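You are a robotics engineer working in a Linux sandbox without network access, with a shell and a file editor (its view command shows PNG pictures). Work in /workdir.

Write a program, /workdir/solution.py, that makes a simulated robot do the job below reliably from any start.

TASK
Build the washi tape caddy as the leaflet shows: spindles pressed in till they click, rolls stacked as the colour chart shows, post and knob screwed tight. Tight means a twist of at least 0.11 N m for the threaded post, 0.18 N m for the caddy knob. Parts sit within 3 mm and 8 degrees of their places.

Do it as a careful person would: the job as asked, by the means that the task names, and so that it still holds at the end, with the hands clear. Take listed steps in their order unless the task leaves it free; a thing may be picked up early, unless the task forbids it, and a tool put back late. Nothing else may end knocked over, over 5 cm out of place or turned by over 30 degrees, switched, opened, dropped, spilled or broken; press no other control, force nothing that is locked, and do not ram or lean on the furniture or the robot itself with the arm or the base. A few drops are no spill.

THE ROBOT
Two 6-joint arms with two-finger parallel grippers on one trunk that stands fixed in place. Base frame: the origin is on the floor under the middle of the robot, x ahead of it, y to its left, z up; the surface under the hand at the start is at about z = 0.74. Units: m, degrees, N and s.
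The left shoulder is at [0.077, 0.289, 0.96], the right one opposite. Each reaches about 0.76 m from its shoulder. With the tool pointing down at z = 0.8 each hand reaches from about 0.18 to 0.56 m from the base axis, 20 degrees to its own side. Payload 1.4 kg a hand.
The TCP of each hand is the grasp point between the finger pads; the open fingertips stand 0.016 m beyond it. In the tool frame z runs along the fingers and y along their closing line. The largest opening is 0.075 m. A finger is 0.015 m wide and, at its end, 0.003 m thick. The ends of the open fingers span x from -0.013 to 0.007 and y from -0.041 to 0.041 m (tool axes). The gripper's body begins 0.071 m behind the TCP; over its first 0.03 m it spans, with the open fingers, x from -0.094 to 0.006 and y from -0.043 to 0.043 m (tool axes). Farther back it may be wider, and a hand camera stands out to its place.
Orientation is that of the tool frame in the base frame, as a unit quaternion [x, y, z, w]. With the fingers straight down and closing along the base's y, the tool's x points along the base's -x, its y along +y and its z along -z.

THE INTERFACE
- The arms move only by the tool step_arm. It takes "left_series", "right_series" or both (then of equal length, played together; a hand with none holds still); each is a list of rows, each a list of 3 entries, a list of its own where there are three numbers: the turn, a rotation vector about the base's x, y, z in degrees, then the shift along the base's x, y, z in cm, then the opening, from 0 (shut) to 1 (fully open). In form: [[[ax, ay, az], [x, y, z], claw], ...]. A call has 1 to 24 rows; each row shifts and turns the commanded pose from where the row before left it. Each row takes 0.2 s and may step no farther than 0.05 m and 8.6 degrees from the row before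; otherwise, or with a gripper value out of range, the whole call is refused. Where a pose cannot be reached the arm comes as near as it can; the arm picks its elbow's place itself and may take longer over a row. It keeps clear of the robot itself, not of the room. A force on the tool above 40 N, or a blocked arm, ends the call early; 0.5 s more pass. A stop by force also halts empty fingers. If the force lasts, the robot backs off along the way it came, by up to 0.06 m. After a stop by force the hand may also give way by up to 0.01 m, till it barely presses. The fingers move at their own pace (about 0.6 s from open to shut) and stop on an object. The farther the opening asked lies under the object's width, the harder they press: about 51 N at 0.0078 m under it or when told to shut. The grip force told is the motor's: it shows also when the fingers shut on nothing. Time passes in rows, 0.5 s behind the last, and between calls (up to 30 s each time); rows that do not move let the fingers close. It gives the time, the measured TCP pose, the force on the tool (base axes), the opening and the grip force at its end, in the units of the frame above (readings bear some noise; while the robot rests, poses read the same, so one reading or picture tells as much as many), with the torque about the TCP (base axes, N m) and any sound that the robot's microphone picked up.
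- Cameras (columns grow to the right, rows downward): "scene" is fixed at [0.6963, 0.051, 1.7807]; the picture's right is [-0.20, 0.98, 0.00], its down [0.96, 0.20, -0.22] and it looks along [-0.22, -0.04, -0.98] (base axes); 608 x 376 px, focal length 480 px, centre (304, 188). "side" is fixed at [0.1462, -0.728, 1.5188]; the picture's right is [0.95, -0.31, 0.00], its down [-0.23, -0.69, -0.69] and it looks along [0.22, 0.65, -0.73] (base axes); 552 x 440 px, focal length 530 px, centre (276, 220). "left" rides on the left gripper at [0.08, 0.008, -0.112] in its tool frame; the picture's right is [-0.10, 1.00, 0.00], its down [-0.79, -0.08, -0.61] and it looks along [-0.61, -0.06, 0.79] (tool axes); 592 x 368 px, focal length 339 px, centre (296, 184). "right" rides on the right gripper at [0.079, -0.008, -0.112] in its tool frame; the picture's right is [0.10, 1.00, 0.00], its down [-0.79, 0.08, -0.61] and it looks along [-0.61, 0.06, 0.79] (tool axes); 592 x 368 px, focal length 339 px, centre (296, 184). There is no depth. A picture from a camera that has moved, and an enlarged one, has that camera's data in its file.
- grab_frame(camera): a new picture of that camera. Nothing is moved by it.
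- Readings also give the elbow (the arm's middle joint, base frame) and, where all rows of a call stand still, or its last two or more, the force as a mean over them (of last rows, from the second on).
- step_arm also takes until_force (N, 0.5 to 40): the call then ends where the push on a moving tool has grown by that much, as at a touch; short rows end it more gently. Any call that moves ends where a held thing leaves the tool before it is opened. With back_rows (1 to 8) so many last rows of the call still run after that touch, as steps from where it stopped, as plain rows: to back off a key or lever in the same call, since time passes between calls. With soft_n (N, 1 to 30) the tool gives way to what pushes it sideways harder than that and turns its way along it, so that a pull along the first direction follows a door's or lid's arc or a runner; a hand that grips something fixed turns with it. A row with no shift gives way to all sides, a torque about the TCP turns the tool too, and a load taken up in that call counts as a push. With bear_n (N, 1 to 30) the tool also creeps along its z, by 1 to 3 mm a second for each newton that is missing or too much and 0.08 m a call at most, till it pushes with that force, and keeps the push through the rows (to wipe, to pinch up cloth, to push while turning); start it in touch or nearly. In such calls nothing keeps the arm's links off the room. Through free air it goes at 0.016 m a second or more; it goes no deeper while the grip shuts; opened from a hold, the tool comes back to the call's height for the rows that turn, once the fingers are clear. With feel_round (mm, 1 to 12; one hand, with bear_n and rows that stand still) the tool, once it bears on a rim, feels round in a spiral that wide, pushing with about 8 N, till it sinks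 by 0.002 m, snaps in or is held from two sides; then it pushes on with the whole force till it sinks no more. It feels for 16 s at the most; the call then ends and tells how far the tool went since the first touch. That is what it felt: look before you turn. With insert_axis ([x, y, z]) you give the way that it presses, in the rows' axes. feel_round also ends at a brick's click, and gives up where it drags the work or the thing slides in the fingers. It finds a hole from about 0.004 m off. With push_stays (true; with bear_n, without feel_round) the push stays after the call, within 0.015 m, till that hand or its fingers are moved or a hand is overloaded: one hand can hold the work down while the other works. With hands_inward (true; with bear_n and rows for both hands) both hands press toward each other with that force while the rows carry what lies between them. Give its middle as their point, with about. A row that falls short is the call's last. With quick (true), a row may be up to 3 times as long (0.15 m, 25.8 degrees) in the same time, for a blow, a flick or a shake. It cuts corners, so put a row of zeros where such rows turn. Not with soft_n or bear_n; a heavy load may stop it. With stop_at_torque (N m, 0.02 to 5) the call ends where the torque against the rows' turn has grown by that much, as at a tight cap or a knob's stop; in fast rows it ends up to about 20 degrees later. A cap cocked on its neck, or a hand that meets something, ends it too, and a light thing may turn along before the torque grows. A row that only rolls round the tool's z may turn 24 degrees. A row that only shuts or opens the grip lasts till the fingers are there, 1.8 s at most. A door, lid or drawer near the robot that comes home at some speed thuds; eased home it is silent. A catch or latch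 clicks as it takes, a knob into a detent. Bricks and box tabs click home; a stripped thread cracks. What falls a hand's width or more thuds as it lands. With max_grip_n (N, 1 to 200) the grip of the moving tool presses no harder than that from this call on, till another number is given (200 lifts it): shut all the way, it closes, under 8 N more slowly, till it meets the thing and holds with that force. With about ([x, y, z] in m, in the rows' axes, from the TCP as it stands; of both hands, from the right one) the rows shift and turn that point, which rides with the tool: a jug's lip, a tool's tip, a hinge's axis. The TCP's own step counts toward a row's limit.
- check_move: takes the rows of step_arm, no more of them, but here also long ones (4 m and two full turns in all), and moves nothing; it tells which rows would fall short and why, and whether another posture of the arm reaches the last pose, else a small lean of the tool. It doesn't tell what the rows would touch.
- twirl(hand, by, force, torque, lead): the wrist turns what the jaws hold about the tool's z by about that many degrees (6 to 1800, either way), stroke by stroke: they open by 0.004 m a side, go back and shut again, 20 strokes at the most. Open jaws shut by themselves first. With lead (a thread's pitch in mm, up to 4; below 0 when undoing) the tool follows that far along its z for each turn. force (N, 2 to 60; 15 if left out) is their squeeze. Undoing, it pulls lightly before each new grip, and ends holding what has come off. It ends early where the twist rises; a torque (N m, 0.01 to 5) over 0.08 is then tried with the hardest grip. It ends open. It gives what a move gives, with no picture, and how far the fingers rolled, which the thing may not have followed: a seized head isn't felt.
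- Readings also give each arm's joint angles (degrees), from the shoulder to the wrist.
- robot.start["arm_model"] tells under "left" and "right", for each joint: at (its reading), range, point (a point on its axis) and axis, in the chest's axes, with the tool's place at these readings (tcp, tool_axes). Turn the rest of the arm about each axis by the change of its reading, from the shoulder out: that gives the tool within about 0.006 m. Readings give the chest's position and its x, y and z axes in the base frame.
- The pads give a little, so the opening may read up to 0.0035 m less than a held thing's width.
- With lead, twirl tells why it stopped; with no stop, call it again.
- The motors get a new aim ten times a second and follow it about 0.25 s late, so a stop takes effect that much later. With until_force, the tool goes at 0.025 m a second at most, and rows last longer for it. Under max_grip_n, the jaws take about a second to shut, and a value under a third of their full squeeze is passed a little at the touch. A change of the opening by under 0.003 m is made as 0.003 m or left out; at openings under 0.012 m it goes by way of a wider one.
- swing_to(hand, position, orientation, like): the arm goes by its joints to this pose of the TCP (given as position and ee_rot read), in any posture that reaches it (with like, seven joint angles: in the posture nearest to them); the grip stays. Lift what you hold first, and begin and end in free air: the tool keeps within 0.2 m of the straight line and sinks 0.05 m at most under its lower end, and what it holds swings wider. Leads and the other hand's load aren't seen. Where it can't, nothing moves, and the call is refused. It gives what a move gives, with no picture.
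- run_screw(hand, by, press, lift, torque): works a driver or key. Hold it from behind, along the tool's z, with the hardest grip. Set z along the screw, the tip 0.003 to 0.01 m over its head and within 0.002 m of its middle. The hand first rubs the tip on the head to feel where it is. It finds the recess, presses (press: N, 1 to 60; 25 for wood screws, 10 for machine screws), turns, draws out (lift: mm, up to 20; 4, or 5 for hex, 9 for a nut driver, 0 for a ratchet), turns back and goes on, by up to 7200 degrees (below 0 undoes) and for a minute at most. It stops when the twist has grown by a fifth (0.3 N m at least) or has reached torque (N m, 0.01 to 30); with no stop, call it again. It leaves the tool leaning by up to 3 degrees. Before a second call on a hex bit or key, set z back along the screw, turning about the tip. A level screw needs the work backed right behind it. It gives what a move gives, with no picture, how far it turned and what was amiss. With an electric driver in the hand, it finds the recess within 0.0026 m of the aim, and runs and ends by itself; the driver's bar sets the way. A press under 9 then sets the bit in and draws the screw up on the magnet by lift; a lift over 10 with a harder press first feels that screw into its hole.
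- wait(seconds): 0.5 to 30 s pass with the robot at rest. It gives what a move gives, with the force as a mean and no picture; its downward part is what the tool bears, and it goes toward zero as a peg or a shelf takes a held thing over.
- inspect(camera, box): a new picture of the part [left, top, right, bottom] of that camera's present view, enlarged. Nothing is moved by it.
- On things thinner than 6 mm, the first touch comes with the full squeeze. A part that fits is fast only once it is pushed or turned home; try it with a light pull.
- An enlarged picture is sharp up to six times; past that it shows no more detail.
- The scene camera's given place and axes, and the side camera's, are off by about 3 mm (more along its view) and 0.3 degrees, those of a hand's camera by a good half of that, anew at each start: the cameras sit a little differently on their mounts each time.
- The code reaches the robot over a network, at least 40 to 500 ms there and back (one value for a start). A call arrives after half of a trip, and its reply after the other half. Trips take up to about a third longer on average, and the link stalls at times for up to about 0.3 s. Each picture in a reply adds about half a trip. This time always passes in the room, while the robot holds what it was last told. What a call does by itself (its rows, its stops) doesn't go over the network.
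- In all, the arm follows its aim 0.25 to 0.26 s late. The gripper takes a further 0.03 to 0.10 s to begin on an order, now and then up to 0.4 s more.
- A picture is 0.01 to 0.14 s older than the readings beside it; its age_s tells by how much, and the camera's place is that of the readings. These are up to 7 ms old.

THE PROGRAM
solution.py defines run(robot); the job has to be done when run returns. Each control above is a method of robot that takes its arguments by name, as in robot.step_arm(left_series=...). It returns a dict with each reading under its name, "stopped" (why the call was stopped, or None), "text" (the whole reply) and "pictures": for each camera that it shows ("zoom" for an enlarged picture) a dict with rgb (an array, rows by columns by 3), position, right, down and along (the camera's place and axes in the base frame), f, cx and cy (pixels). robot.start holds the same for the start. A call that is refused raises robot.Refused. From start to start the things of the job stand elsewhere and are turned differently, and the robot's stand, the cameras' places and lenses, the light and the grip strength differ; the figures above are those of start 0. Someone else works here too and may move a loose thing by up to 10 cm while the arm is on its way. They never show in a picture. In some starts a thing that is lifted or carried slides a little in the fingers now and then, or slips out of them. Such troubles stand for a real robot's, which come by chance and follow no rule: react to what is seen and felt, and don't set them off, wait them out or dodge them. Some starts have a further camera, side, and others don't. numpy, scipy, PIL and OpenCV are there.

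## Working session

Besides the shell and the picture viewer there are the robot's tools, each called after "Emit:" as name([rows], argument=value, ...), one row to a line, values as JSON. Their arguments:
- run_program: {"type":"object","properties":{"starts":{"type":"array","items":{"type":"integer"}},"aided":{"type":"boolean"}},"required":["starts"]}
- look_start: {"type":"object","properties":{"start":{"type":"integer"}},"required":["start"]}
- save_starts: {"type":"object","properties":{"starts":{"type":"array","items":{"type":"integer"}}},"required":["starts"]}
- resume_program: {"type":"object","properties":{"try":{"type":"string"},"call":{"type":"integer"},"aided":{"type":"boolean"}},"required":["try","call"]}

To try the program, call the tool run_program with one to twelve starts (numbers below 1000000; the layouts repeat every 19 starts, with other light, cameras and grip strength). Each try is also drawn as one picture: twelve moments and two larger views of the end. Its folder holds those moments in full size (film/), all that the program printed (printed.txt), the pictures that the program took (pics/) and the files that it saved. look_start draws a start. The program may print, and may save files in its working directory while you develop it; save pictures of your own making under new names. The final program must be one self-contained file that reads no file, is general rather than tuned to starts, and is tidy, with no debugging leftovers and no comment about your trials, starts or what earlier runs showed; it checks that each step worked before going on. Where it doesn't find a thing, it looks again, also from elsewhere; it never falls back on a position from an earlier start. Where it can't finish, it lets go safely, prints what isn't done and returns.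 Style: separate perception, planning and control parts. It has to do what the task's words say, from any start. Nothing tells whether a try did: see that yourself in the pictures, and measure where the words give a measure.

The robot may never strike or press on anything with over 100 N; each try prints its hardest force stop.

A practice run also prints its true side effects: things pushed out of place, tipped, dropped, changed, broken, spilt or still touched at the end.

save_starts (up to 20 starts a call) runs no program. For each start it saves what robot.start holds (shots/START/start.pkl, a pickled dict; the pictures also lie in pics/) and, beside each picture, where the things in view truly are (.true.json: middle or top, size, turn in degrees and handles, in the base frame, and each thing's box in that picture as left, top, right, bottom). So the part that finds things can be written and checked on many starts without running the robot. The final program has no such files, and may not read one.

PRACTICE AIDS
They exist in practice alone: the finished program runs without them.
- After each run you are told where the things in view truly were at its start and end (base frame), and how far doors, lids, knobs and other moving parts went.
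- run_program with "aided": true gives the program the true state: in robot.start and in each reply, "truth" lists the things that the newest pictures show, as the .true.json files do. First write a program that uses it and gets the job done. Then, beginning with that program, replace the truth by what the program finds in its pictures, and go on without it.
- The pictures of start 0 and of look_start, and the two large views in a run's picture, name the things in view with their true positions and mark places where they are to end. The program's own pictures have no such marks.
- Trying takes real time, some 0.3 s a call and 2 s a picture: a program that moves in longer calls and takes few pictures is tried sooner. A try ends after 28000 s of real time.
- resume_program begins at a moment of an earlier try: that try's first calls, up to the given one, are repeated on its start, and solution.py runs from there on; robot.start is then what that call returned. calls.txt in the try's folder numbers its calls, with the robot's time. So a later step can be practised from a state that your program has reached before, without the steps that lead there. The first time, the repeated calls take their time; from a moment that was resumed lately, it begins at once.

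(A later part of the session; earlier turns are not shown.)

View /workdir/tmp/a.png

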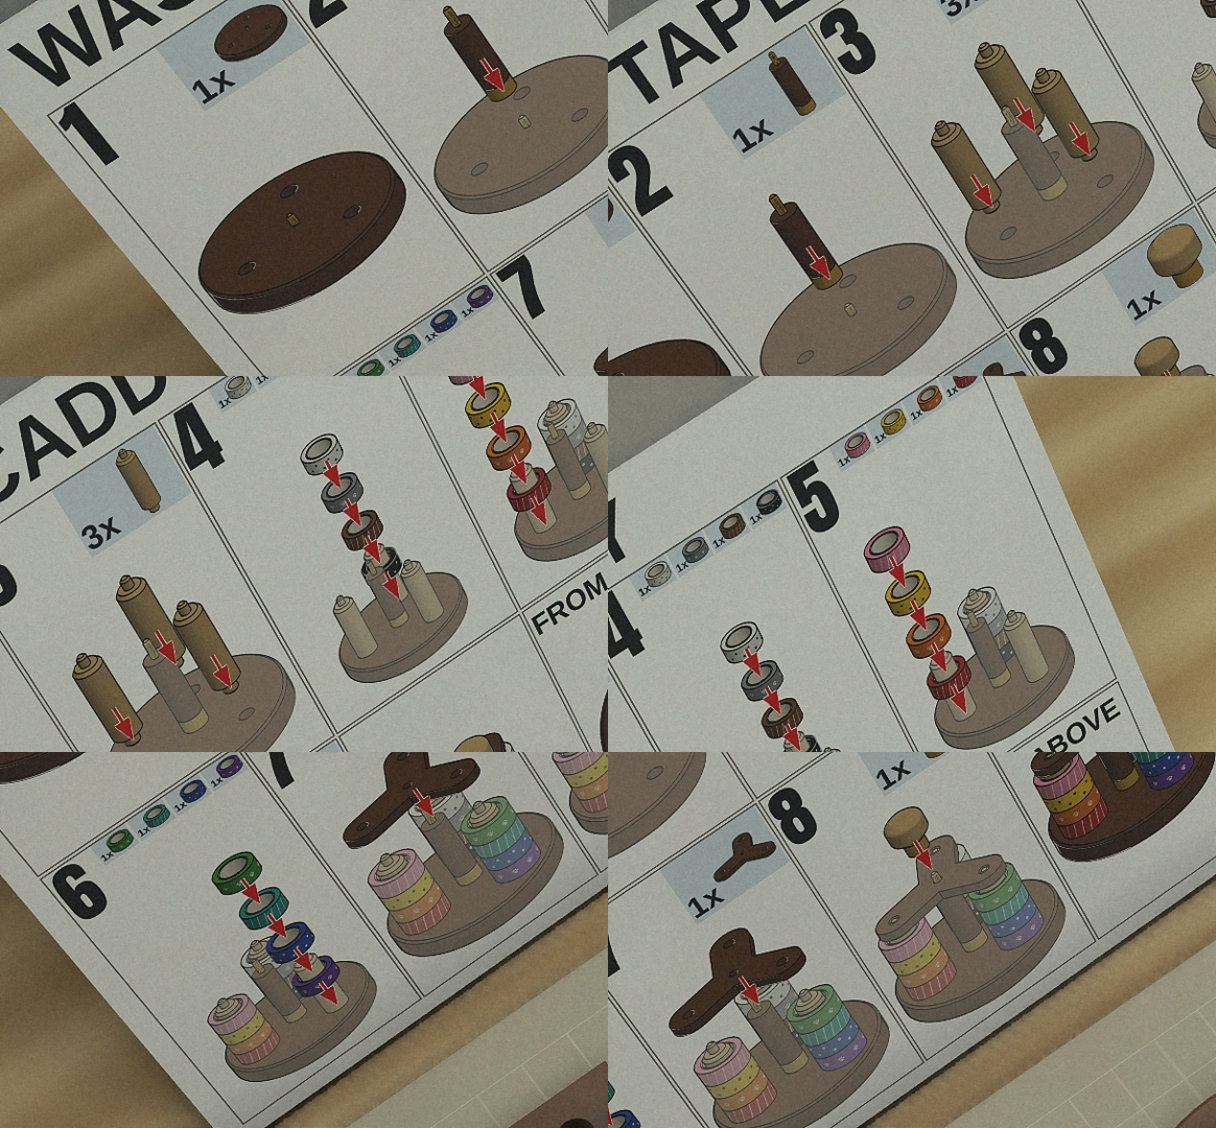

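View /workdir/tmp/b.png

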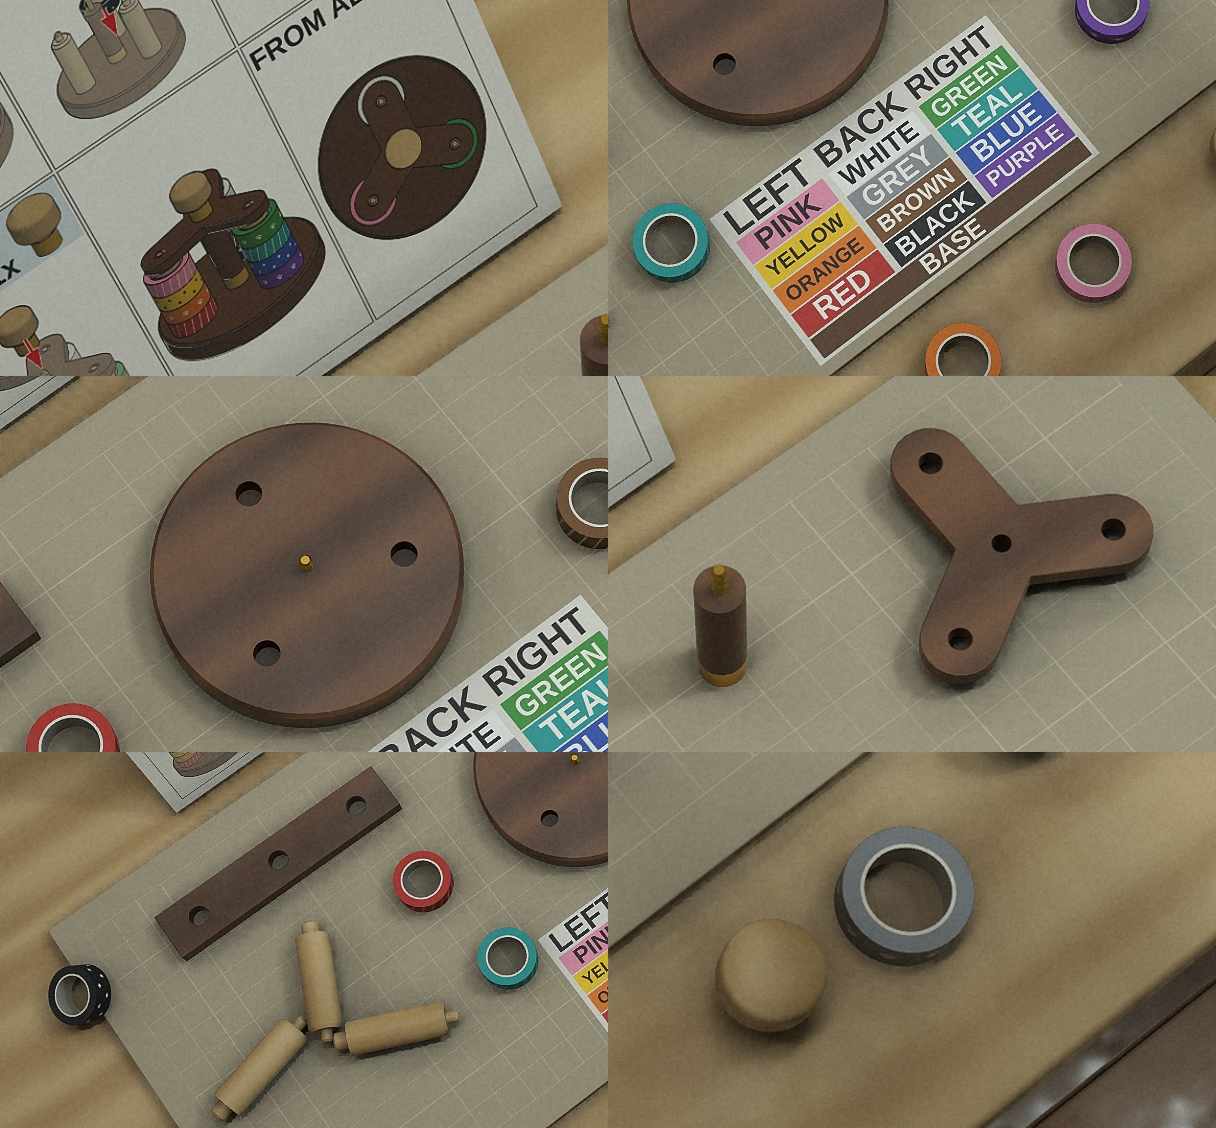

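```bash
cd /workdir; cat > dev.py <<'E'
import json,numpy as np,pickle,cv2
from PIL import Image
from scipy.spatial.transform import Rotation as Rot
np.set_printoptions(precision=4,suppress=True,linewidth=160)
def loadpic(path):
    p=json.load(open(path.replace('.png','.json')))
    for k in ('position','right','down','along'): p[k]=np.array(p[k])
    p['rgb']=np.array(Image.open(path).convert('RGB'))
    return p
def proj(p,P):
    d=np.array(P)-p['position']; z=d@p['along']
    return np.stack([p['cx']+p['f']*(d@p['right'])/z,p['cy']+p['f']*(d@p['down'])/z],-1)
def back(p,u,v,z):
    d=p['along']+p['right']*(u-p['cx'])/p['f']+p['down']*(v-p['cy'])/p['f']
    return p['position']+d*(z-p['position'][2])/d[2]
def start(i): return pickle.load(open(f'/workdir/shots/{i}/start.pkl','rb'))
def ortho(p,c,z,half,res):
    n=int(2*half/res); a=(np.arange(n)-n/2+.5)*res
    X,Y=np.meshgrid(c[0]-a,c[1]-a,indexing='ij')
    uv=proj(p,np.stack([X,Y,np.full_like(X,z)],-1)).astype(np.float32)-.5
    return cv2.remap(p['rgb'],uv[...,0],uv[...,1],cv2.INTER_CUBIC)
E
python3 - <<'E'
from dev import *
for i in range(19):
    s=start(i); p=s['pictures']['scene']; q=s['pictures'].get('side')
    print(i,s['chest position'],s['left_position'],s['right_position'],'scene',p['position'],p['f'],'side',q['position'],q['f'], s['pictures']['left']['f'])
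p=loadpic('runs/003_start8/pics/010_zoom.png')
for n,(u,v) in dict(h1=(249,493-376),h2=(404,553-376),h3=(267,653-376),stud=(308,569-376),l=(150,570-376),r=(463,570-376)).items(): print(n,back(p,u,v,0.761))
s=start(2)
for h in ('left','right'): print(s['arm_model'][h])
E
```

```text
0 [0.0001, 0.0, 0.96] [0.3164, 0.1115, 0.9689] [0.334, -0.2106, 0.9692] scene [0.6963 0.051  1.7807] 480.5 side [ 0.1462 -0.728   1.5188] 529.6 339.3
1 [-0.0002, -0.0, 0.96] [0.3488, 0.1848, 0.9695] [0.2678, -0.0533, 1.0099] scene [ 0.63   -0.2377  2.0937] 516.5 side [0.1858 0.6509 1.5076] 524.1 339.3
2 [-0.0001, -0.0, 0.9601] [0.2581, 0.4613, 1.0047] [0.3094, -0.1242, 1.0072] scene [0.3816 0.1367 1.8674] 327.1 side [ 0.7736 -0.5285  1.6507] 394.0 339.3
3 [0.0, -0.0001, 0.9601] [0.275, 0.4401, 0.9677] [0.2797, -0.1824, 1.0205] scene [0.0526 0.294  2.1432] 516.5 side [0.83   0.6195 1.48  ] 574.2 339.3
4 [-0.0002, -0.0002, 0.9601] [0.3015, 0.2546, 1.0008] [0.2677, -0.061, 0.9692] scene [ 0.3989 -0.0538  1.8189] 315.2 side [-0.2178 -0.5814  1.8625] 604.4 339.3
5 [-0.0, 0.0001, 0.9601] [0.2765, 0.3198, 0.9959] [0.2727, 0.0288, 0.9691] scene [ 0.7184 -0.0013  2.0952] 516.5 side [0.0936 0.7741 1.509 ] 538.7 339.3
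6 [0.0002, 0.0001, 0.9601] [0.2518, 0.1027, 1.0179] [0.3, -0.1466, 1.007] scene [ 0.5205 -0.0967  1.793 ] 359.9 side [ 0.1174 -0.7115  1.3916] 511.3 339.3
7 [-0.0001, 0.0002, 0.9601] [0.335, 0.2083, 0.9693] [0.2792, -0.434, 1.0019] scene [0.2374 0.1811 1.8225] 497.3 side [ 0.7903 -0.7044  1.9487] 604.4 339.3
8 [-0.0001, -0.0, 0.9599] [0.2671, 0.4566, 0.9684] [0.2535, -0.4663, 1.0066] scene [0.2375 0.0994 1.8659] 504.3 side [ 0.2714 -0.5387  1.7159] 453.4 339.3
9 [-0.0, -0.0, 0.96] [0.3045, 0.138, 0.9691] [0.2569, -0.09, 0.9975] scene [ 0.6361 -0.6275  1.4738] 382.4 side [-0.0137 -0.9732  1.635 ] 604.4 339.3
10 [0.0, 0.0, 0.9601] [0.3118, 0.1182, 0.9691] [0.3082, -0.1267, 0.9694] scene [0.6952 0.1984 2.078 ] 516.5 side [ 0.1586 -0.6631  1.5633] 506.8 339.3
11 [0.0001, 0.0001, 0.9602] [0.2697, 0.4532, 0.9905] [0.3369, -0.2055, 0.9693] scene [0.2328 0.2276 1.8478] 423.8 side [0.7408 0.6157 1.5767] 537.3 339.3
12 [0.0, -0.0001, 0.96] [0.3159, 0.1116, 0.9692] [0.2995, -0.1473, 0.9691] scene [ 0.742  -0.0668  1.7673] 406.3 side [ 0.2219 -0.8148  1.4269] 448.6 339.3
13 [-0.0001, 0.0001, 0.96] [0.2786, 0.1824, 1.0033] [0.2709, -0.0431, 0.9689] scene [0.5267 0.4084 2.1005] 516.5 side [ 0.1682 -0.8188  1.1039] 599.7 339.3
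14 [0.0001, -0.0, 0.9599] [0.2675, 0.0535, 0.9692] [0.3406, -0.2551, 0.969] scene [0.2576 0.2433 1.7826] 407.9 side [0.7873 0.5531 1.4405] 441.4 339.3
15 [0.0, 0.0002, 0.96] [0.2995, 0.256, 1.0299] [0.3088, -0.3735, 0.9695] scene [ 0.1104 -0.1587  1.8239] 373.5 side [ 0.6405 -0.4473  1.64  ] 410.0 339.3
16 [0.0, 0.0, 0.96] [0.2891, 0.4149, 0.9681] [0.3459, -0.2767, 0.9692] scene [0.1533 0.2449 1.7827] 378.5 side [ 0.1131 -0.7185  1.4632] 460.3 339.3
17 [0.0, 0.0, 0.96] [0.2641, 0.4595, 0.9671] [0.3168, -0.1079, 0.9692] scene [ 0.2796 -0.1307  1.8056] 443.4 side [0.7995 0.5122 1.5968] 480.0 339.3
18 [-0.0001, 0.0, 0.9601] [0.3171, 0.1079, 0.9692] [0.3279, -0.2201, 0.969] scene [0.5266 0.0051 2.1663] 516.5 side [ 0.0733 -0.8516  1.3774] 514.5 339.3
h1 [ 0.6396 -0.075   0.761 ]
h2 [ 0.5718 -0.1148  0.761 ]
h3 [ 0.571  -0.0357  0.761 ]
stud [ 0.5925 -0.0747  0.761 ]
l [ 0.6365 -0.0163  0.761 ]
r [ 0.5485 -0.1315  0.761 ]
{'at': [-33.42, 3.95, 0.0, 94.9, 80.83, 90.51, -33.28], 'range': [[-148.0, 173.0], [-88.0, 118.0], [0.0, 0.0], [2.0, 175.0], [-88.0, 88.0], [2.0, 178.0], [-118.0, 118.0]], 'point': [[0.06, 0.3, -0.0409], [0.0767, 0.311, 0.0], [0.0767, 0.311, 0.0], [0.0919, 0.321, 0.2634], [0.3017, 0.4594, 0.285], [0.335, 0.4814, 0.2112], [0.302, 0.46, 0.1757]], 'axis': [[0.0, 0.0, -1.0], [-0.5507, 0.8347, 0.0], [0.0, 0.0, 0.0], [-0.5507, 0.8347, 0.0], [-0.5507, 0.8347, 0.0], [0.8347, 0.5507, 0.0056], [0.0002, -0.0104, 0.9999]], 'slides': [False, False, False, False, False, False, False], 'tcp': [0.258, 0.4613, 0.0447], 'tool_axes': [[-1.0, -0.0023, 0.0002], [-0.0023, 0.9999, 0.0104], [-0.0002, 0.0104, -0.9999]]}
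{'at': [30.86, 15.97, 0.0, 80.22, 83.95, 89.82, 30.78], 'range': [[-148.0, 173.0], [-88.0, 118.0], [0.0, 0.0], [2.0, 175.0], [-88.0, 88.0], [2.0, 178.0], [-118.0, 118.0]], 'point': [[0.06, -0.3, -0.0409], [0.0772, -0.2897, 0.0], [0.0772, -0.2897, 0.0], [0.1395, -0.2525, 0.2538], [0.3541, -0.1242, 0.2871], [0.3879, -0.1041, 0.213], [0.3539, -0.1243, 0.1778]], 'axis': [[0.0, 0.0, 1.0], [-0.5129, 0.8585, 0.0], [0.0, 0.0, 0.0], [-0.5129, 0.8585, 0.0], [-0.5129, 0.8585, 0.0], [-0.8585, -0.5129, 0.0024], [-0.0036, 0.0014, -1.0]], 'slides': [False, False, False, False, False, False, False], 'tcp': [0.3094, -0.1242, 0.0469], 'tool_axes': [[-1.0, -0.0013, 0.0036], [-0.0012, 1.0, 0.0014], [-0.0036, 0.0014, -1.0]]}
```

```bash
cd /workdir; python3 - <<'E'
from dev import *
from scipy.optimize import least_squares
def box(p,t):
    a=np.linspace(0,2*np.pi,40); c=np.array(t['centre'])
    P=np.concatenate([np.c_[c[0]+.0195*np.cos(a),c[1]+.0195*np.sin(a),np.full(40,z)] for z in t['foot_top_z']])
    uv=proj(p,P); return np.r_[uv.min(0),uv.max(0)]
for i in range(19):
  s=start(i)
  for h in ('left','right'):
    p=s['pictures'][h]; T=json.load(open(f'shots/{i}/pics/000_{h}.true.json'))['things']
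    T=[t for t in T if 'roll' in t['name'] and t['tilt']==0 and t['box'][1]>1 and t['box'][0]>1 and t['box'][2]<590]
    if len(T)<3: continue
    tcp=np.array(s[h+'_position'])
    def cam(x):
        R=Rot.from_rotvec(x[:3]).as_matrix(); q=dict(p)
        for k in('right','down','along'): q[k]=R@p[k]
        q['position']=tcp+x[3:]+R@(p['position']-tcp); return q
    def f(x): return np.concatenate([box(cam(x),t)-np.array(t['box']) for t in T]+[x[3:]/.01])
    r=least_squares(f,np.zeros(6),loss='cauchy',f_scale=2)
    print(i,h,len(T),np.degrees(r.x[:3]).round(1),(r.x[3:]*1e3).round(1),np.median(abs(r.fun)).round(2),s[h+'_joint angles'])
E
```

```text
Traceback (most recent call last):
  File "<stdin>", line 11, in <module>
KeyError: 'box'
```

View /workdir/shots/8/pics/000_side.png

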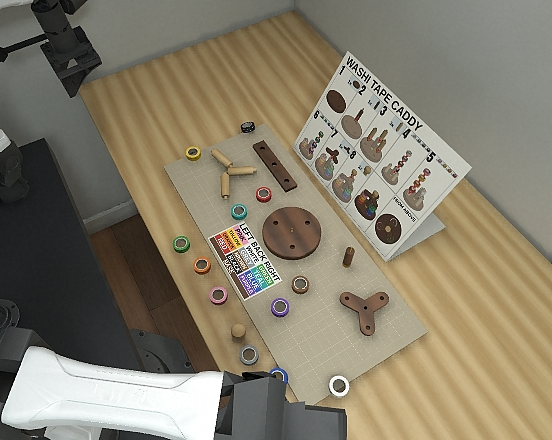

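```bash
cd /workdir; python3 - <<'E'
from dev import *
from scipy.optimize import least_squares
def box(p,t):
    a=np.linspace(0,2*np.pi,40); c=np.array(t['centre'])
    P=np.concatenate([np.c_[c[0]+.0195*np.cos(a),c[1]+.0195*np.sin(a),np.full(40,z)] for z in t['foot_top_z']])
    uv=proj(p,P); return np.r_[uv.min(0),uv.max(0)]
for i in range(19):
  s=start(i)
  for h in ('left','right'):
    p=s['pictures'][h]; T=json.load(open(f'shots/{i}/pics/000_{h}.true.json'))['things']
    T=[t for t in T if 'roll' in t['name'] and 'box' in t and t['tilt']==0 and t['box'][1]>1 and t['box'][0]>1 and t['box'][2]<590]
    if len(T)<3: continue
    tcp=np.array(s[h+'_position'])
    def cam(x):
        R=Rot.from_rotvec(x[:3]).as_matrix(); q=dict(p)
        for k in('right','down','along'): q[k]=R@p[k]
        q['position']=tcp+x[3:]+R@(p['position']-tcp); return q
    def f(x): return np.concatenate([box(cam(x),t)-np.array(t['box']) for t in T]+[x[3:]/.01])
    r=least_squares(f,np.zeros(6),loss='cauchy',f_scale=2)
    print(i,h,len(T),np.degrees(r.x[:3]).round(1),(r.x[3:]*1e3).round(1),np.median(abs(r.fun)).round(2))
print(json.load(open(f'shots/0/pics/000_left.true.json'))['things'][:3])
E
cat > solution.py <<'E'
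import numpy as np, time
def show(r,h='right'):
    print(r['time'],r['stopped'],r[h+'_position'],r[h+'_ee_rot'],r[h+'_wrist_force'],r[h+'_torque'],r[h+'_grip_width'],list(r.get('pictures',{})))
def run(robot):
    show(robot.start)
    Z=[[0,0,0],[0,0,0],1]
    r=robot.step_arm(right_series=[Z]); show(r); print(r['text']); print(r.keys())
    for k in range(2): r=robot.step_arm(right_series=[Z]); show(r)
    for k in range(6): r=robot.step_arm(right_series=[[[0,0,0],[0.1,0,0],1]]); show(r)
    for k in range(6): r=robot.step_arm(right_series=[[[0,0,0],[-0.1,0,0],1]]); show(r)
    for k in range(4): r=robot.step_arm(right_series=[[[0,0,0],[0,0,0.1],1]]); show(r)
    r=robot.step_arm(right_series=[[[0,0,0],[4,0,0],1]]*2); show(r)
    r=robot.wait(seconds=1); show(r); print(r['text'])
    r=robot.step_arm(right_series=[[[0,0,0],[-4,0,0],1]]*2); show(r)
    r=robot.wait(seconds=1); show(r)
    r=robot.check_move(right_series=[[[0,0,0],[20,13,-14],1],[[0,0,0],[10,0,0],1]]); print(r)
    r=robot.grab_frame(camera='right'); print(r.keys(), r['text'])
    r=robot.swing_to(hand='right',position=[0.4,-0.2,0.95],orientation=[0,1,0,0]); show(r); print(r['text'])
E
```

```text
0 left 5 [5.1 3.6 0.1] [ 6.8 13.  -1.9] 0.51
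0 right 5 [ 0.1 -2.2 -5.6] [-1.7  3.7 -2.5] 0.33
1 left 5 [-3.4 -2.2 -1.6] [-4.7 -2.7  1.1] 0.67
1 right 7 [-1.   3.7  2.7] [  2.3 -11.8  -3.3] 0.37
2 left 3 [-0.6 -0.6  2.7] [-3.5  0.3 -3.9] 0.31
2 right 7 [ 2.5 -2.1  2.7] [-4.4  3.5 -0.5] 0.24
3 left 4 [-0.9 -2.4 -2. ] [ 1.5 -0.2 -8. ] 0.23
3 right 6 [-0.9  3.2 -1. ] [ 0.6 -4.4 -2.7] 0.35
4 right 5 [-4.9  2.   2.7] [  5.8 -11.7   0.8] 0.38
5 left 5 [-1.4 -2.9  0.1] [-3.3  1.1 -0.2] 0.37
5 right 4 [-2.8  0.7  1.8] [ 3.1 -8.3 -4.2] 0.43
6 left 8 [-1.3  0.7  3.1] [-2.9  1.5 -0.8] 0.41
6 right 9 [-1.1  1.4  3.5] [ 1.6 -6.1  1. ] 0.3
7 left 4 [ 1.1 -2.2  1.2] [-3.   0.6  0.4] 0.43
7 right 5 [ 1.4 -0.8 -1.9] [-0.4 -0.9 -0.1] 0.33
8 right 4 [-0.4 -2.1 -1. ] [-2.5 -2.5 -3.2] 0.47
9 left 4 [ 0.6 -0.2  1.7] [-1.7 -3.5  4.1] 0.35
9 right 6 [ 4.1 -1.8 -5.8] [-5.2 12.4 -0.7] 0.33
10 right 5 [-0.  -2.9  0.2] [-1.  5. -2.] 0.48
11 left 3 [-0.1 -2.7  0.5] [-1.   4.3 -1.8] 0.26
11 right 4 [ 2.1  1.2 -3.2] [ 3.8 -1.3 -3.4] 0.45
12 left 5 [3.5 2.2 1. ] [3.8 5.4 1.2] 0.43
12 right 7 [ 0.1 -2.3  0.6] [-1.3  3.6 -1.6] 0.5
13 left 4 [ 0.4 -3.7  0.5] [ 0.7 -4.  -1.2] 0.51
13 right 4 [-0.4 -1.6  2.6] [ 0.5  2.8 -0.6] 0.28
14 left 6 [2.1 1.1 0.7] [ 0.8  8.7 -0.7] 0.34
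14 right 5 [-1.3  2.3 -0. ] [-2.8 -2.1  3.1] 0.33
15 right 3 [ 0.7 -3.2  0.1] [-0.8 -5.1 -2.7] 0.48
16 left 3 [-2.8  2.   1.5] [ 4.5 -1.4 -5.5] 0.3
16 right 3 [ 0.8 -3.5 -1.8] [-3.4 -0.2 -6.9] 0.31
17 left 4 [0.4 0.  0.5] [-1.  -5.6 -5. ] 0.5
17 right 6 [ 0.8 -0.2  0.9] [-3.   0.3 -2.2] 0.37
18 left 3 [ 1.3 -0.7 -1.1] [ 1.5 -1.3 -0.1] 0.29
18 right 3 [-1.3 -2.9  2.4] [-1.7  5.5 -5.9] 0.46
[{'name': 'black washi roll', 'centre': [0.438, 0.281, 0.756], 'size': [0.04, 0.038, 0.015], 'yaw': 133.0, 'tilt': 0, 'foot_top_z': [0.749, 0.764], 'box': [410, 119, 451, 158]}, {'name': 'brown washi roll', 'centre': [0.303, -0.131, 0.747], 'size': [0.04, 0.038, 0.015], 'yaw': -73.0, 'tilt': 0, 'foot_top_z': [0.74, 0.755], 'box': [0, 36, 23, 83]}, {'name': 'grey washi roll', 'centre': [0.496, -0.311, 0.756], 'size': [0.04, 0.038, 0.015], 'yaw': -29.0, 'tilt': 0, 'foot_top_z': [0.749, 0.764]}]
```

Emit:
run_program(starts=[0])

```text
start 0: the program ran to its end; ended at 21 s after 26 calls; force stops 0; side effects: none; picture: runs/004_start0/film.png
truly, at the start (base frame, m): black washi roll middle [0.438, 0.281, 0.756], turned 133.0 degrees; brown washi roll middle [0.303, -0.131, 0.747], turned -73.0 degrees; grey washi roll middle [0.496, -0.311, 0.756], turned -29.0 degrees; white washi roll middle [0.477, -0.446, 0.752], turned 140.0 degrees; red washi roll middle [0.293, 0.229, 0.747], turned -82.0 degrees; orange washi roll middle [0.419, 0.069, 0.756], turned -58.0 degrees; yellow washi roll middle [0.564, 0.243, 0.756], turned -114.0 degrees; pink washi roll middle [0.549, -0.189, 0.756], turned 125.0 degrees; purple washi roll middle [0.395, -0.348, 0.756], turned -98.0 degrees; blue washi roll middle [0.391, -0.416, 0.756], turned 116.0 degrees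; teal washi roll middle [0.304, -0.038, 0.747], turned -8.0 degrees; green washi roll middle [0.295, 0.15, 0.747], turned 109.0 degrees; three-armed plate middle [0.589, -0.32, 0.761], turned -90.0 degrees; threaded post middle [0.61, -0.205, 0.79], turned 90.0 degrees; spindle middle [0.506, 0.318, 0.751], turned 95.0 degrees; spindle middle [0.492, 0.038, 0.761], turned -104.0 degrees
truly, at the end (base frame, m): black washi roll middle [0.438, 0.281, 0.756], turned 133.0 degrees; brown washi roll middle [0.303, -0.131, 0.747], turned -73.0 degrees; grey washi roll middle [0.496, -0.311, 0.756], turned -29.0 degrees; white washi roll middle [0.477, -0.446, 0.752], turned 140.0 degrees; red washi roll middle [0.293, 0.229, 0.747], turned -82.0 degrees; orange washi roll middle [0.419, 0.069, 0.756], turned -58.0 degrees; yellow washi roll middle [0.564, 0.243, 0.756], turned -114.0 degrees; pink washi roll middle [0.549, -0.189, 0.756], turned 125.0 degrees; purple washi roll middle [0.395, -0.348, 0.756], turned -98.0 degrees; blue washi roll middle [0.391, -0.416, 0.756], turned 116.0 degrees; teal washi roll middle [0.304, -0.038, 0.747], turned -8.0 degrees; green washi roll middle [0.295, 0.15, 0.747], turned 109.0 degrees; three-armed plate middle [0.589, -0.32, 0.761], turned -90.0 degrees; threaded post middle [0.61, -0.205, 0.79], turned 90.0 degrees; spindle middle [0.506, 0.318, 0.751], turned 95.0 degrees; spindle middle [0.492, 0.038, 0.761], turned -104.0 degrees
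 0.075 []
15.3 None [0.4123, -0.2097, 0.9742] [0.0, 1.0, 0.002, -0.001] [-6.7, -0.8, -3.3] [0.0, -0.03, -0.04] 0.075 []
16.9 None [0.4128, -0.2096, 0.9744] [0.0, 1.0, 0.002, 0.001] [-4.4, -0.5, -1.3] [0.02, -0.03, -0.03] 0.075 []
time: 16.9
left_position: [0.3165, 0.1115, 0.969]
left_ee_rot: [0.002, 1.0, -0.002, 0.005]
left_wrist_force: [-0.1, -0.7, -1.0]
left_mean force: [0.16, -0.27, -0.01]
left_torque: [0.0, -0.02, 0.01]
left_grip_width: 0.075
left_grasp_force: 0.0
left_joint angles: [32.2, 17.7, 0.0, 86.5, 75.2, 90.1, 32.0]
left_elbow: [0.145, 0.2471, 1.2121]
right_position: [0.4128, -0.2096, 0.9744]
right_ee_rot: [0.0, 1.0, 0.002, 0.001]
right_wrist_force: [-4.4, -0.5, -1.3]
right_mean force: [-4.42, -0.7, -1.44]
right_torque: [0.02, -0.03, -0.03]
right_grip_width: 0.075
right_grasp_force: 0.0
right_joint angles: [12.8, 30.9, 0.0, 66.4, 82.5, 89.8, 12.7]
right_elbow: [0.212, -0.2659, 1.186]
chest position: [0.0001, 0.0, 0.96]
chest axes: [[1.0, 0.0, 0.0], [0.0, 1.0, 0.0], [0.0, 0.0, 1.0]]
17.9 None [0.3329, -0.2141, 0.9734] [-0.002, 1.0, 0.002, -0.001] [6.5, 1.7, 2.0] [-0.01, 0.08, -0.03] 0.075 []
19.5 None [0.3324, -0.214, 0.9731] [-0.002, 1.0, 0.002, -0.002] [3.0, 0.3, 1.2] [-0.03, 0.01, 0.01] 0.075 []
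{'stopped': None, 'text': 'right hand would fall short: row 1, 2 (row 1: joint 4 at its end (1 is at the shoulder); short by 0.051 m and 0.0 degrees; no clear posture reaches the last pose from here)', 'right hand would fall short': 'row 1, 2 (row 1: joint 4 at its end (1 is at the shoulder); short by 0.051 m and 0.0 degrees; no clear posture reaches the last pose from here)', 'pictures': {}}
dict_keys(['stopped', 'text', 'taken', 'pictures']) taken
20.6 None [0.3983, -0.1996, 0.951] [-0.001, 1.0, 0.002, -0.002] [-6.1, -1.9, -1.7] [-0.01, -0.03, 0.01] 0.075 []
time: 20.6
left_position: [0.3164, 0.1114, 0.969]
left_ee_rot: [0.002, 1.0, -0.002, 0.005]
left_wrist_force: [0.4, 1.0, 0.1]
left_torque: [0.01, -0.01, -0.02]
left_grip_width: 0.075
left_grasp_force: 0.0
left_joint angles: [32.2, 17.7, 0.0, 86.5, 75.2, 90.1, 32.0]
left_elbow: [0.145, 0.2471, 1.2121]
right_position: [0.3983, -0.1996, 0.951]
right_ee_rot: [-0.001, 1.0, 0.002, -0.002]
right_wrist_force: [-6.1, -1.9, -1.7]
right_torque: [-0.01, -0.03, 0.01]
right_grip_width: 0.075
right_grasp_force: 0.1
right_joint angles: [14.6, 27.9, 0.0, 76.3, 75.9, 89.7, 14.5]
right_elbow: [0.199, -0.264, 1.1929]
chest position: [0.0001, 0.0, 0.96]
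chest axes: [[1.0, 0.0, 0.0], [0.0, 1.0, 0.0], [0.0, 0.0, 1.0]]
```

```bash
cd /workdir; cat runs/004_start0/printed.txt | head -20; ls runs/004_start0/pics | head -30
```

```text
0.0 None [0.334, -0.2106, 0.9692] [-0.002, 1.0, 0.003, -0.001] [-0.9, -0.4, -0.4] [0.06, -0.02, -0.01] 0.075 ['scene', 'right', 'left', 'side']
0.8 None [0.334, -0.2107, 0.9692] [-0.002, 1.0, 0.003, -0.001] [-0.4, 0.2, -0.6] [-0.02, -0.02, 0.0] 0.075 []
time: 0.8
left_position: [0.3164, 0.1115, 0.969]
left_ee_rot: [0.002, 1.0, -0.002, 0.005]
left_wrist_force: [-0.4, 0.5, -0.3]
left_mean force: [-0.18, -0.26, -0.51]
left_torque: [-0.03, -0.02, 0.01]
left_grip_width: 0.075
left_grasp_force: 0.1
left_joint angles: [32.2, 17.7, 0.0, 86.5, 75.2, 90.1, 32.0]
left_elbow: [0.145, 0.2471, 1.2121]
right_position: [0.334, -0.2107, 0.9692]
right_ee_rot: [-0.002, 1.0, 0.003, -0.001]
right_wrist_force: [-0.4, 0.2, -0.6]
right_mean force: [-0.24, -0.06, 0.19]
right_torque: [-0.02, -0.02, 0.0]
right_grip_width: 0.075
right_grasp_force: 0.0
right_joint angles: [15.6, 12.7, 0.0, 92.9, 74.4, 89.7, 15.5]
000_left.json
000_left.png
000_right.json
000_right.png
000_scene.json
000_scene.png
000_side.json
000_side.png
028_right.json
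028_right.png
```

```bash
cd /workdir; grep '^[0-9]' runs/004_start0/printed.txt | cut -c1-130
```

```text
0.0 None [0.334, -0.2106, 0.9692] [-0.002, 1.0, 0.003, -0.001] [-0.9, -0.4, -0.4] [0.06, -0.02, -0.01] 0.075 ['scene', 'right', 'l
0.8 None [0.334, -0.2107, 0.9692] [-0.002, 1.0, 0.003, -0.001] [-0.4, 0.2, -0.6] [-0.02, -0.02, 0.0] 0.075 []
1.5 None [0.334, -0.2107, 0.9692] [-0.002, 1.0, 0.003, -0.001] [0.0, 0.5, -0.3] [0.01, -0.01, -0.04] 0.075 []
2.3 None [0.334, -0.2107, 0.9692] [-0.002, 1.0, 0.003, -0.001] [-0.3, -0.2, -0.8] [0.02, -0.02, -0.03] 0.075 []
3.0 None [0.3342, -0.2104, 0.9685] [-0.001, 1.0, 0.002, -0.001] [-2.7, 0.0, -0.3] [0.01, 0.01, 0.02] 0.075 []
3.8 None [0.3352, -0.2111, 0.9683] [-0.001, 1.0, 0.002, -0.001] [-4.2, -1.7, -1.7] [0.0, 0.0, -0.02] 0.075 []
4.5 None [0.3364, -0.2105, 0.9683] [-0.001, 1.0, 0.003, -0.001] [-4.0, -0.7, -2.1] [-0.02, -0.01, -0.02] 0.075 []
5.3 None [0.3373, -0.2105, 0.9687] [-0.001, 1.0, 0.003, 0.0] [-3.5, -0.4, -1.9] [0.03, 0.0, 0.01] 0.075 []
6.0 None [0.3387, -0.2108, 0.9686] [-0.001, 1.0, 0.003, 0.001] [-2.5, -0.3, -2.0] [-0.01, 0.0, -0.02] 0.075 []
6.8 None [0.34, -0.21, 0.9689] [-0.001, 1.0, 0.003, 0.001] [-4.1, -0.4, -1.5] [0.03, 0.02, 0.02] 0.075 []
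7.6 None [0.3387, -0.2101, 0.9696] [-0.001, 1.0, 0.003, 0.0] [2.4, 0.7, 1.1] [-0.02, -0.03, -0.01] 0.075 []
8.3 None [0.3371, -0.2104, 0.9695] [-0.002, 1.0, 0.002, -0.001] [-2.5, -0.9, -1.3] [-0.01, -0.02, 0.0] 0.075 []
9.1 None [0.3362, -0.211, 0.9694] [-0.002, 1.0, 0.002, -0.001] [4.4, 1.4, 1.9] [0.0, 0.03, -0.01] 0.075 []
9.8 None [0.3351, -0.2113, 0.9693] [-0.002, 1.0, 0.002, -0.002] [2.7, 1.4, 1.2] [0.0, 0.01, -0.01] 0.075 []
10.6 None [0.3346, -0.2108, 0.9694] [-0.002, 1.0, 0.002, -0.002] [3.8, 0.5, 0.5] [-0.01, 0.0, -0.01] 0.075 []
11.3 None [0.333, -0.2103, 0.9686] [-0.003, 1.0, 0.002, -0.003] [2.5, 0.4, 1.3] [-0.01, 0.02, -0.01] 0.075 []
12.1 None [0.3329, -0.2099, 0.9699] [-0.002, 1.0, 0.002, -0.002] [2.4, 1.4, -0.2] [0.05, -0.04, 0.0] 0.075 []
12.8 None [0.333, -0.2098, 0.9698] [-0.002, 1.0, 0.002, -0.002] [0.5, -0.4, -1.8] [0.03, -0.03, 0.01] 0.075 []
13.6 None [0.3331, -0.2103, 0.9712] [-0.002, 1.0, 0.002, -0.001] [-0.3, 0.2, -1.9] [0.0, -0.03, -0.04] 0.075 []
14.4 None [0.3333, -0.2104, 0.9714] [-0.002, 1.0, 0.003, -0.001] [-0.1, -0.4, -0.4] [0.0, 0.01, 0.0] 0.075 []
15.3 None [0.4123, -0.2097, 0.9742] [0.0, 1.0, 0.002, -0.001] [-6.7, -0.8, -3.3] [0.0, -0.03, -0.04] 0.075 []
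16.9 None [0.4128, -0.2096, 0.9744] [0.0, 1.0, 0.002, 0.001] [-4.4, -0.5, -1.3] [0.02, -0.03, -0.03] 0.075 []
17.9 None [0.3329, -0.2141, 0.9734] [-0.002, 1.0, 0.002, -0.001] [6.5, 1.7, 2.0] [-0.01, 0.08, -0.03] 0.075 []
19.5 None [0.3324, -0.214, 0.9731] [-0.002, 1.0, 0.002, -0.002] [3.0, 0.3, 1.2] [-0.03, 0.01, 0.01] 0.075 []
20.6 None [0.3983, -0.1996, 0.951] [-0.001, 1.0, 0.002, -0.002] [-6.1, -1.9, -1.7] [-0.01, -0.03, 0.01] 0.075 []
```

```bash
cd /workdir; cat > lib0.py <<'E'
import numpy as np, pickle, time
from scipy.spatial.transform import Rotation as Rot
np.set_printoptions(precision=4,suppress=True,linewidth=160)
def rv(v): return Rot.from_rotvec(v).as_matrix()
def tool_rot(yaw,lean):
    return Rot.from_euler('ZY',[yaw,180-lean],degrees=True).as_matrix()
def ik(hand,p,R):
    o=np.array([0.06,0.3 if hand=='left' else -0.3,0.96])
    z=R[:,2]; W=p-0.166*z-o
    psi=np.arctan2(W[1],W[0]); e=np.array([np.cos(psi),np.sin(psi),0]); n=np.array([-e[1],e[0],0])
    side=np.degrees(np.arcsin(z@n)); pitch=np.arctan2(z@e,z[2])%(2*np.pi)
    r=W@e-0.02-0.074*np.sin(pitch); h=W[2]-0.074*np.cos(pitch)
    a,b=0.264,0.2522; d=np.hypot(r,h)
    c=(d*d-a*a-b*b)/(2*a*b)
    if abs(c)>1: return None
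    bend=np.arccos(c); j2=np.arctan2(r,h)-np.arctan2(b*np.sin(bend),a+b*np.cos(bend))
    j3=np.degrees(bend)+13.75; j2=np.degrees(j2); j4=np.degrees(pitch)-j2-j3
    x0=np.cos(pitch)*e-np.sin(pitch)*np.array([0,0,1.]); y0=np.cross(z,x0)
    roll=np.degrees(np.arctan2(R[:,0]@y0,R[:,0]@x0))
    return np.array([np.degrees(psi),j2,j3,j4,side,roll])
def ok(hand,p,R,m=3):
    q=ik(hand,p,R)
    return q is not None and abs(q[3])<88-m and abs(q[4])<88-m and abs(q[5])<118-m and 25<q[2]<175-m
class Arm:
    def __init__(s,robot,hand):
        s.robot=robot; s.hand=hand; s.r=robot.start; s.claw=min(1,s.r[hand+'_grip_width']/0.075)
    p=property(lambda s:np.array(s.r[s.hand+'_position']))
    R=property(lambda s:Rot.from_quat(s.r[s.hand+'_ee_rot']).as_matrix())
    def rows(s,rows,**k):
        s.r=s.robot.step_arm(**{s.hand+'_series':rows},**k); return s.r
    def rel(s,d=(0,0,0),w=(0,0,0),n=None,v=0.04,hold=0,**k):
        d=np.array(d,float); w=np.array(w,float)
        n=n or int(max(1,np.ceil(np.linalg.norm(d)/v),np.ceil(np.linalg.norm(w)/8)))
        rows=[[list(w/n),list(d*100/n),s.claw]]*n+[[[0,0,0],[0,0,0],s.claw]]*hold
        for i in range(0,len(rows),24):
            s.rows(rows[i:i+24],**k)
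            if s.r['stopped']: break
        return s.r
    def go(s,p,R=None,**k):
        w=np.zeros(3) if R is None else Rot.from_matrix(R@s.R.T).as_rotvec(degrees=True)
        return s.rel(np.array(p)-s.p,w,**k)
    def grip(s,c,**k):
        s.claw=c; return s.rel(**k)
    def show(s,tag=''):
        r=s.r;h=s.hand
        extra=[l for l in r['text'].split('\n') if not l.startswith(('left_','right_','time','chest'))]
        print(tag,r['time'],r['stopped'],s.p,r[h+'_wrist_force'],r[h+'_torque'],r[h+'_grip_width'],r[h+'_grasp_force'],extra)
E
cat > e2.py <<'E'
def run(robot):
    rng=np.random.default_rng(1)
    T={t['name']:t for t in robot.start['truth']}
    base=np.array(T['threaded post']['centre'])+[-.07,.13,-.03]
    A={h:Arm(robot,h) for h in('left','right')}
    log=[]
    for h,sg in(('left',1),('right',-1)):
        A[h].go([.2,.55*sg,1.0],tool_rot(50*sg,0))
    pics=[robot.grab_frame(camera='scene')['pictures']['scene']]
    for h,sg in(('right',-1),('left',1)):
        a=A[h]; n=0
        a.go([.3,.3*sg,.97],tool_rot(0,0))
        while n<24:
            yaw=-sg*25+rng.uniform(-75,75); lean=rng.uniform(-15,40)
            R=tool_rot(yaw,lean)@rv([np.radians(rng.uniform(-15,15)),0,0])
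            along=R@[-.61,0,.79]
            look=base+[rng.uniform(-.12,.0),rng.uniform(-.06,.06),0]
            d=R@[-.35,0,.93]
            cam=look-d*rng.uniform(.22,.4)
            p=cam-R@[.08,0,-.112]
            if p[2]<.87 or cam[2]<.9 or p[0]<.25 or p[2]>1.02 or not ok(h,p,R): continue
            a.go(p,R,hold=2); n+=1
            pic=robot.grab_frame(camera=h)['pictures'][h]
            r=robot.wait(seconds=.5)
            log.append((h,r,pic,p,R))
        a.go([.3,.3*sg,.97],tool_rot(0,0))
        a.go([.2,.55*sg,1.0],tool_rot(50*sg,0))
    pickle.dump((robot.start,log),open('log.pkl','wb'))
    for h,r,pic,p,R in log[::8]: print(h,np.array(r[h+'_position'])-p,ik(h,np.array(r[h+'_position']),Rot.from_quat(r[h+'_ee_rot']).as_matrix()).round(1),r[h+'_joint angles'])
E
cat lib0.py e2.py > solution.py
```

```text
(no output)
```

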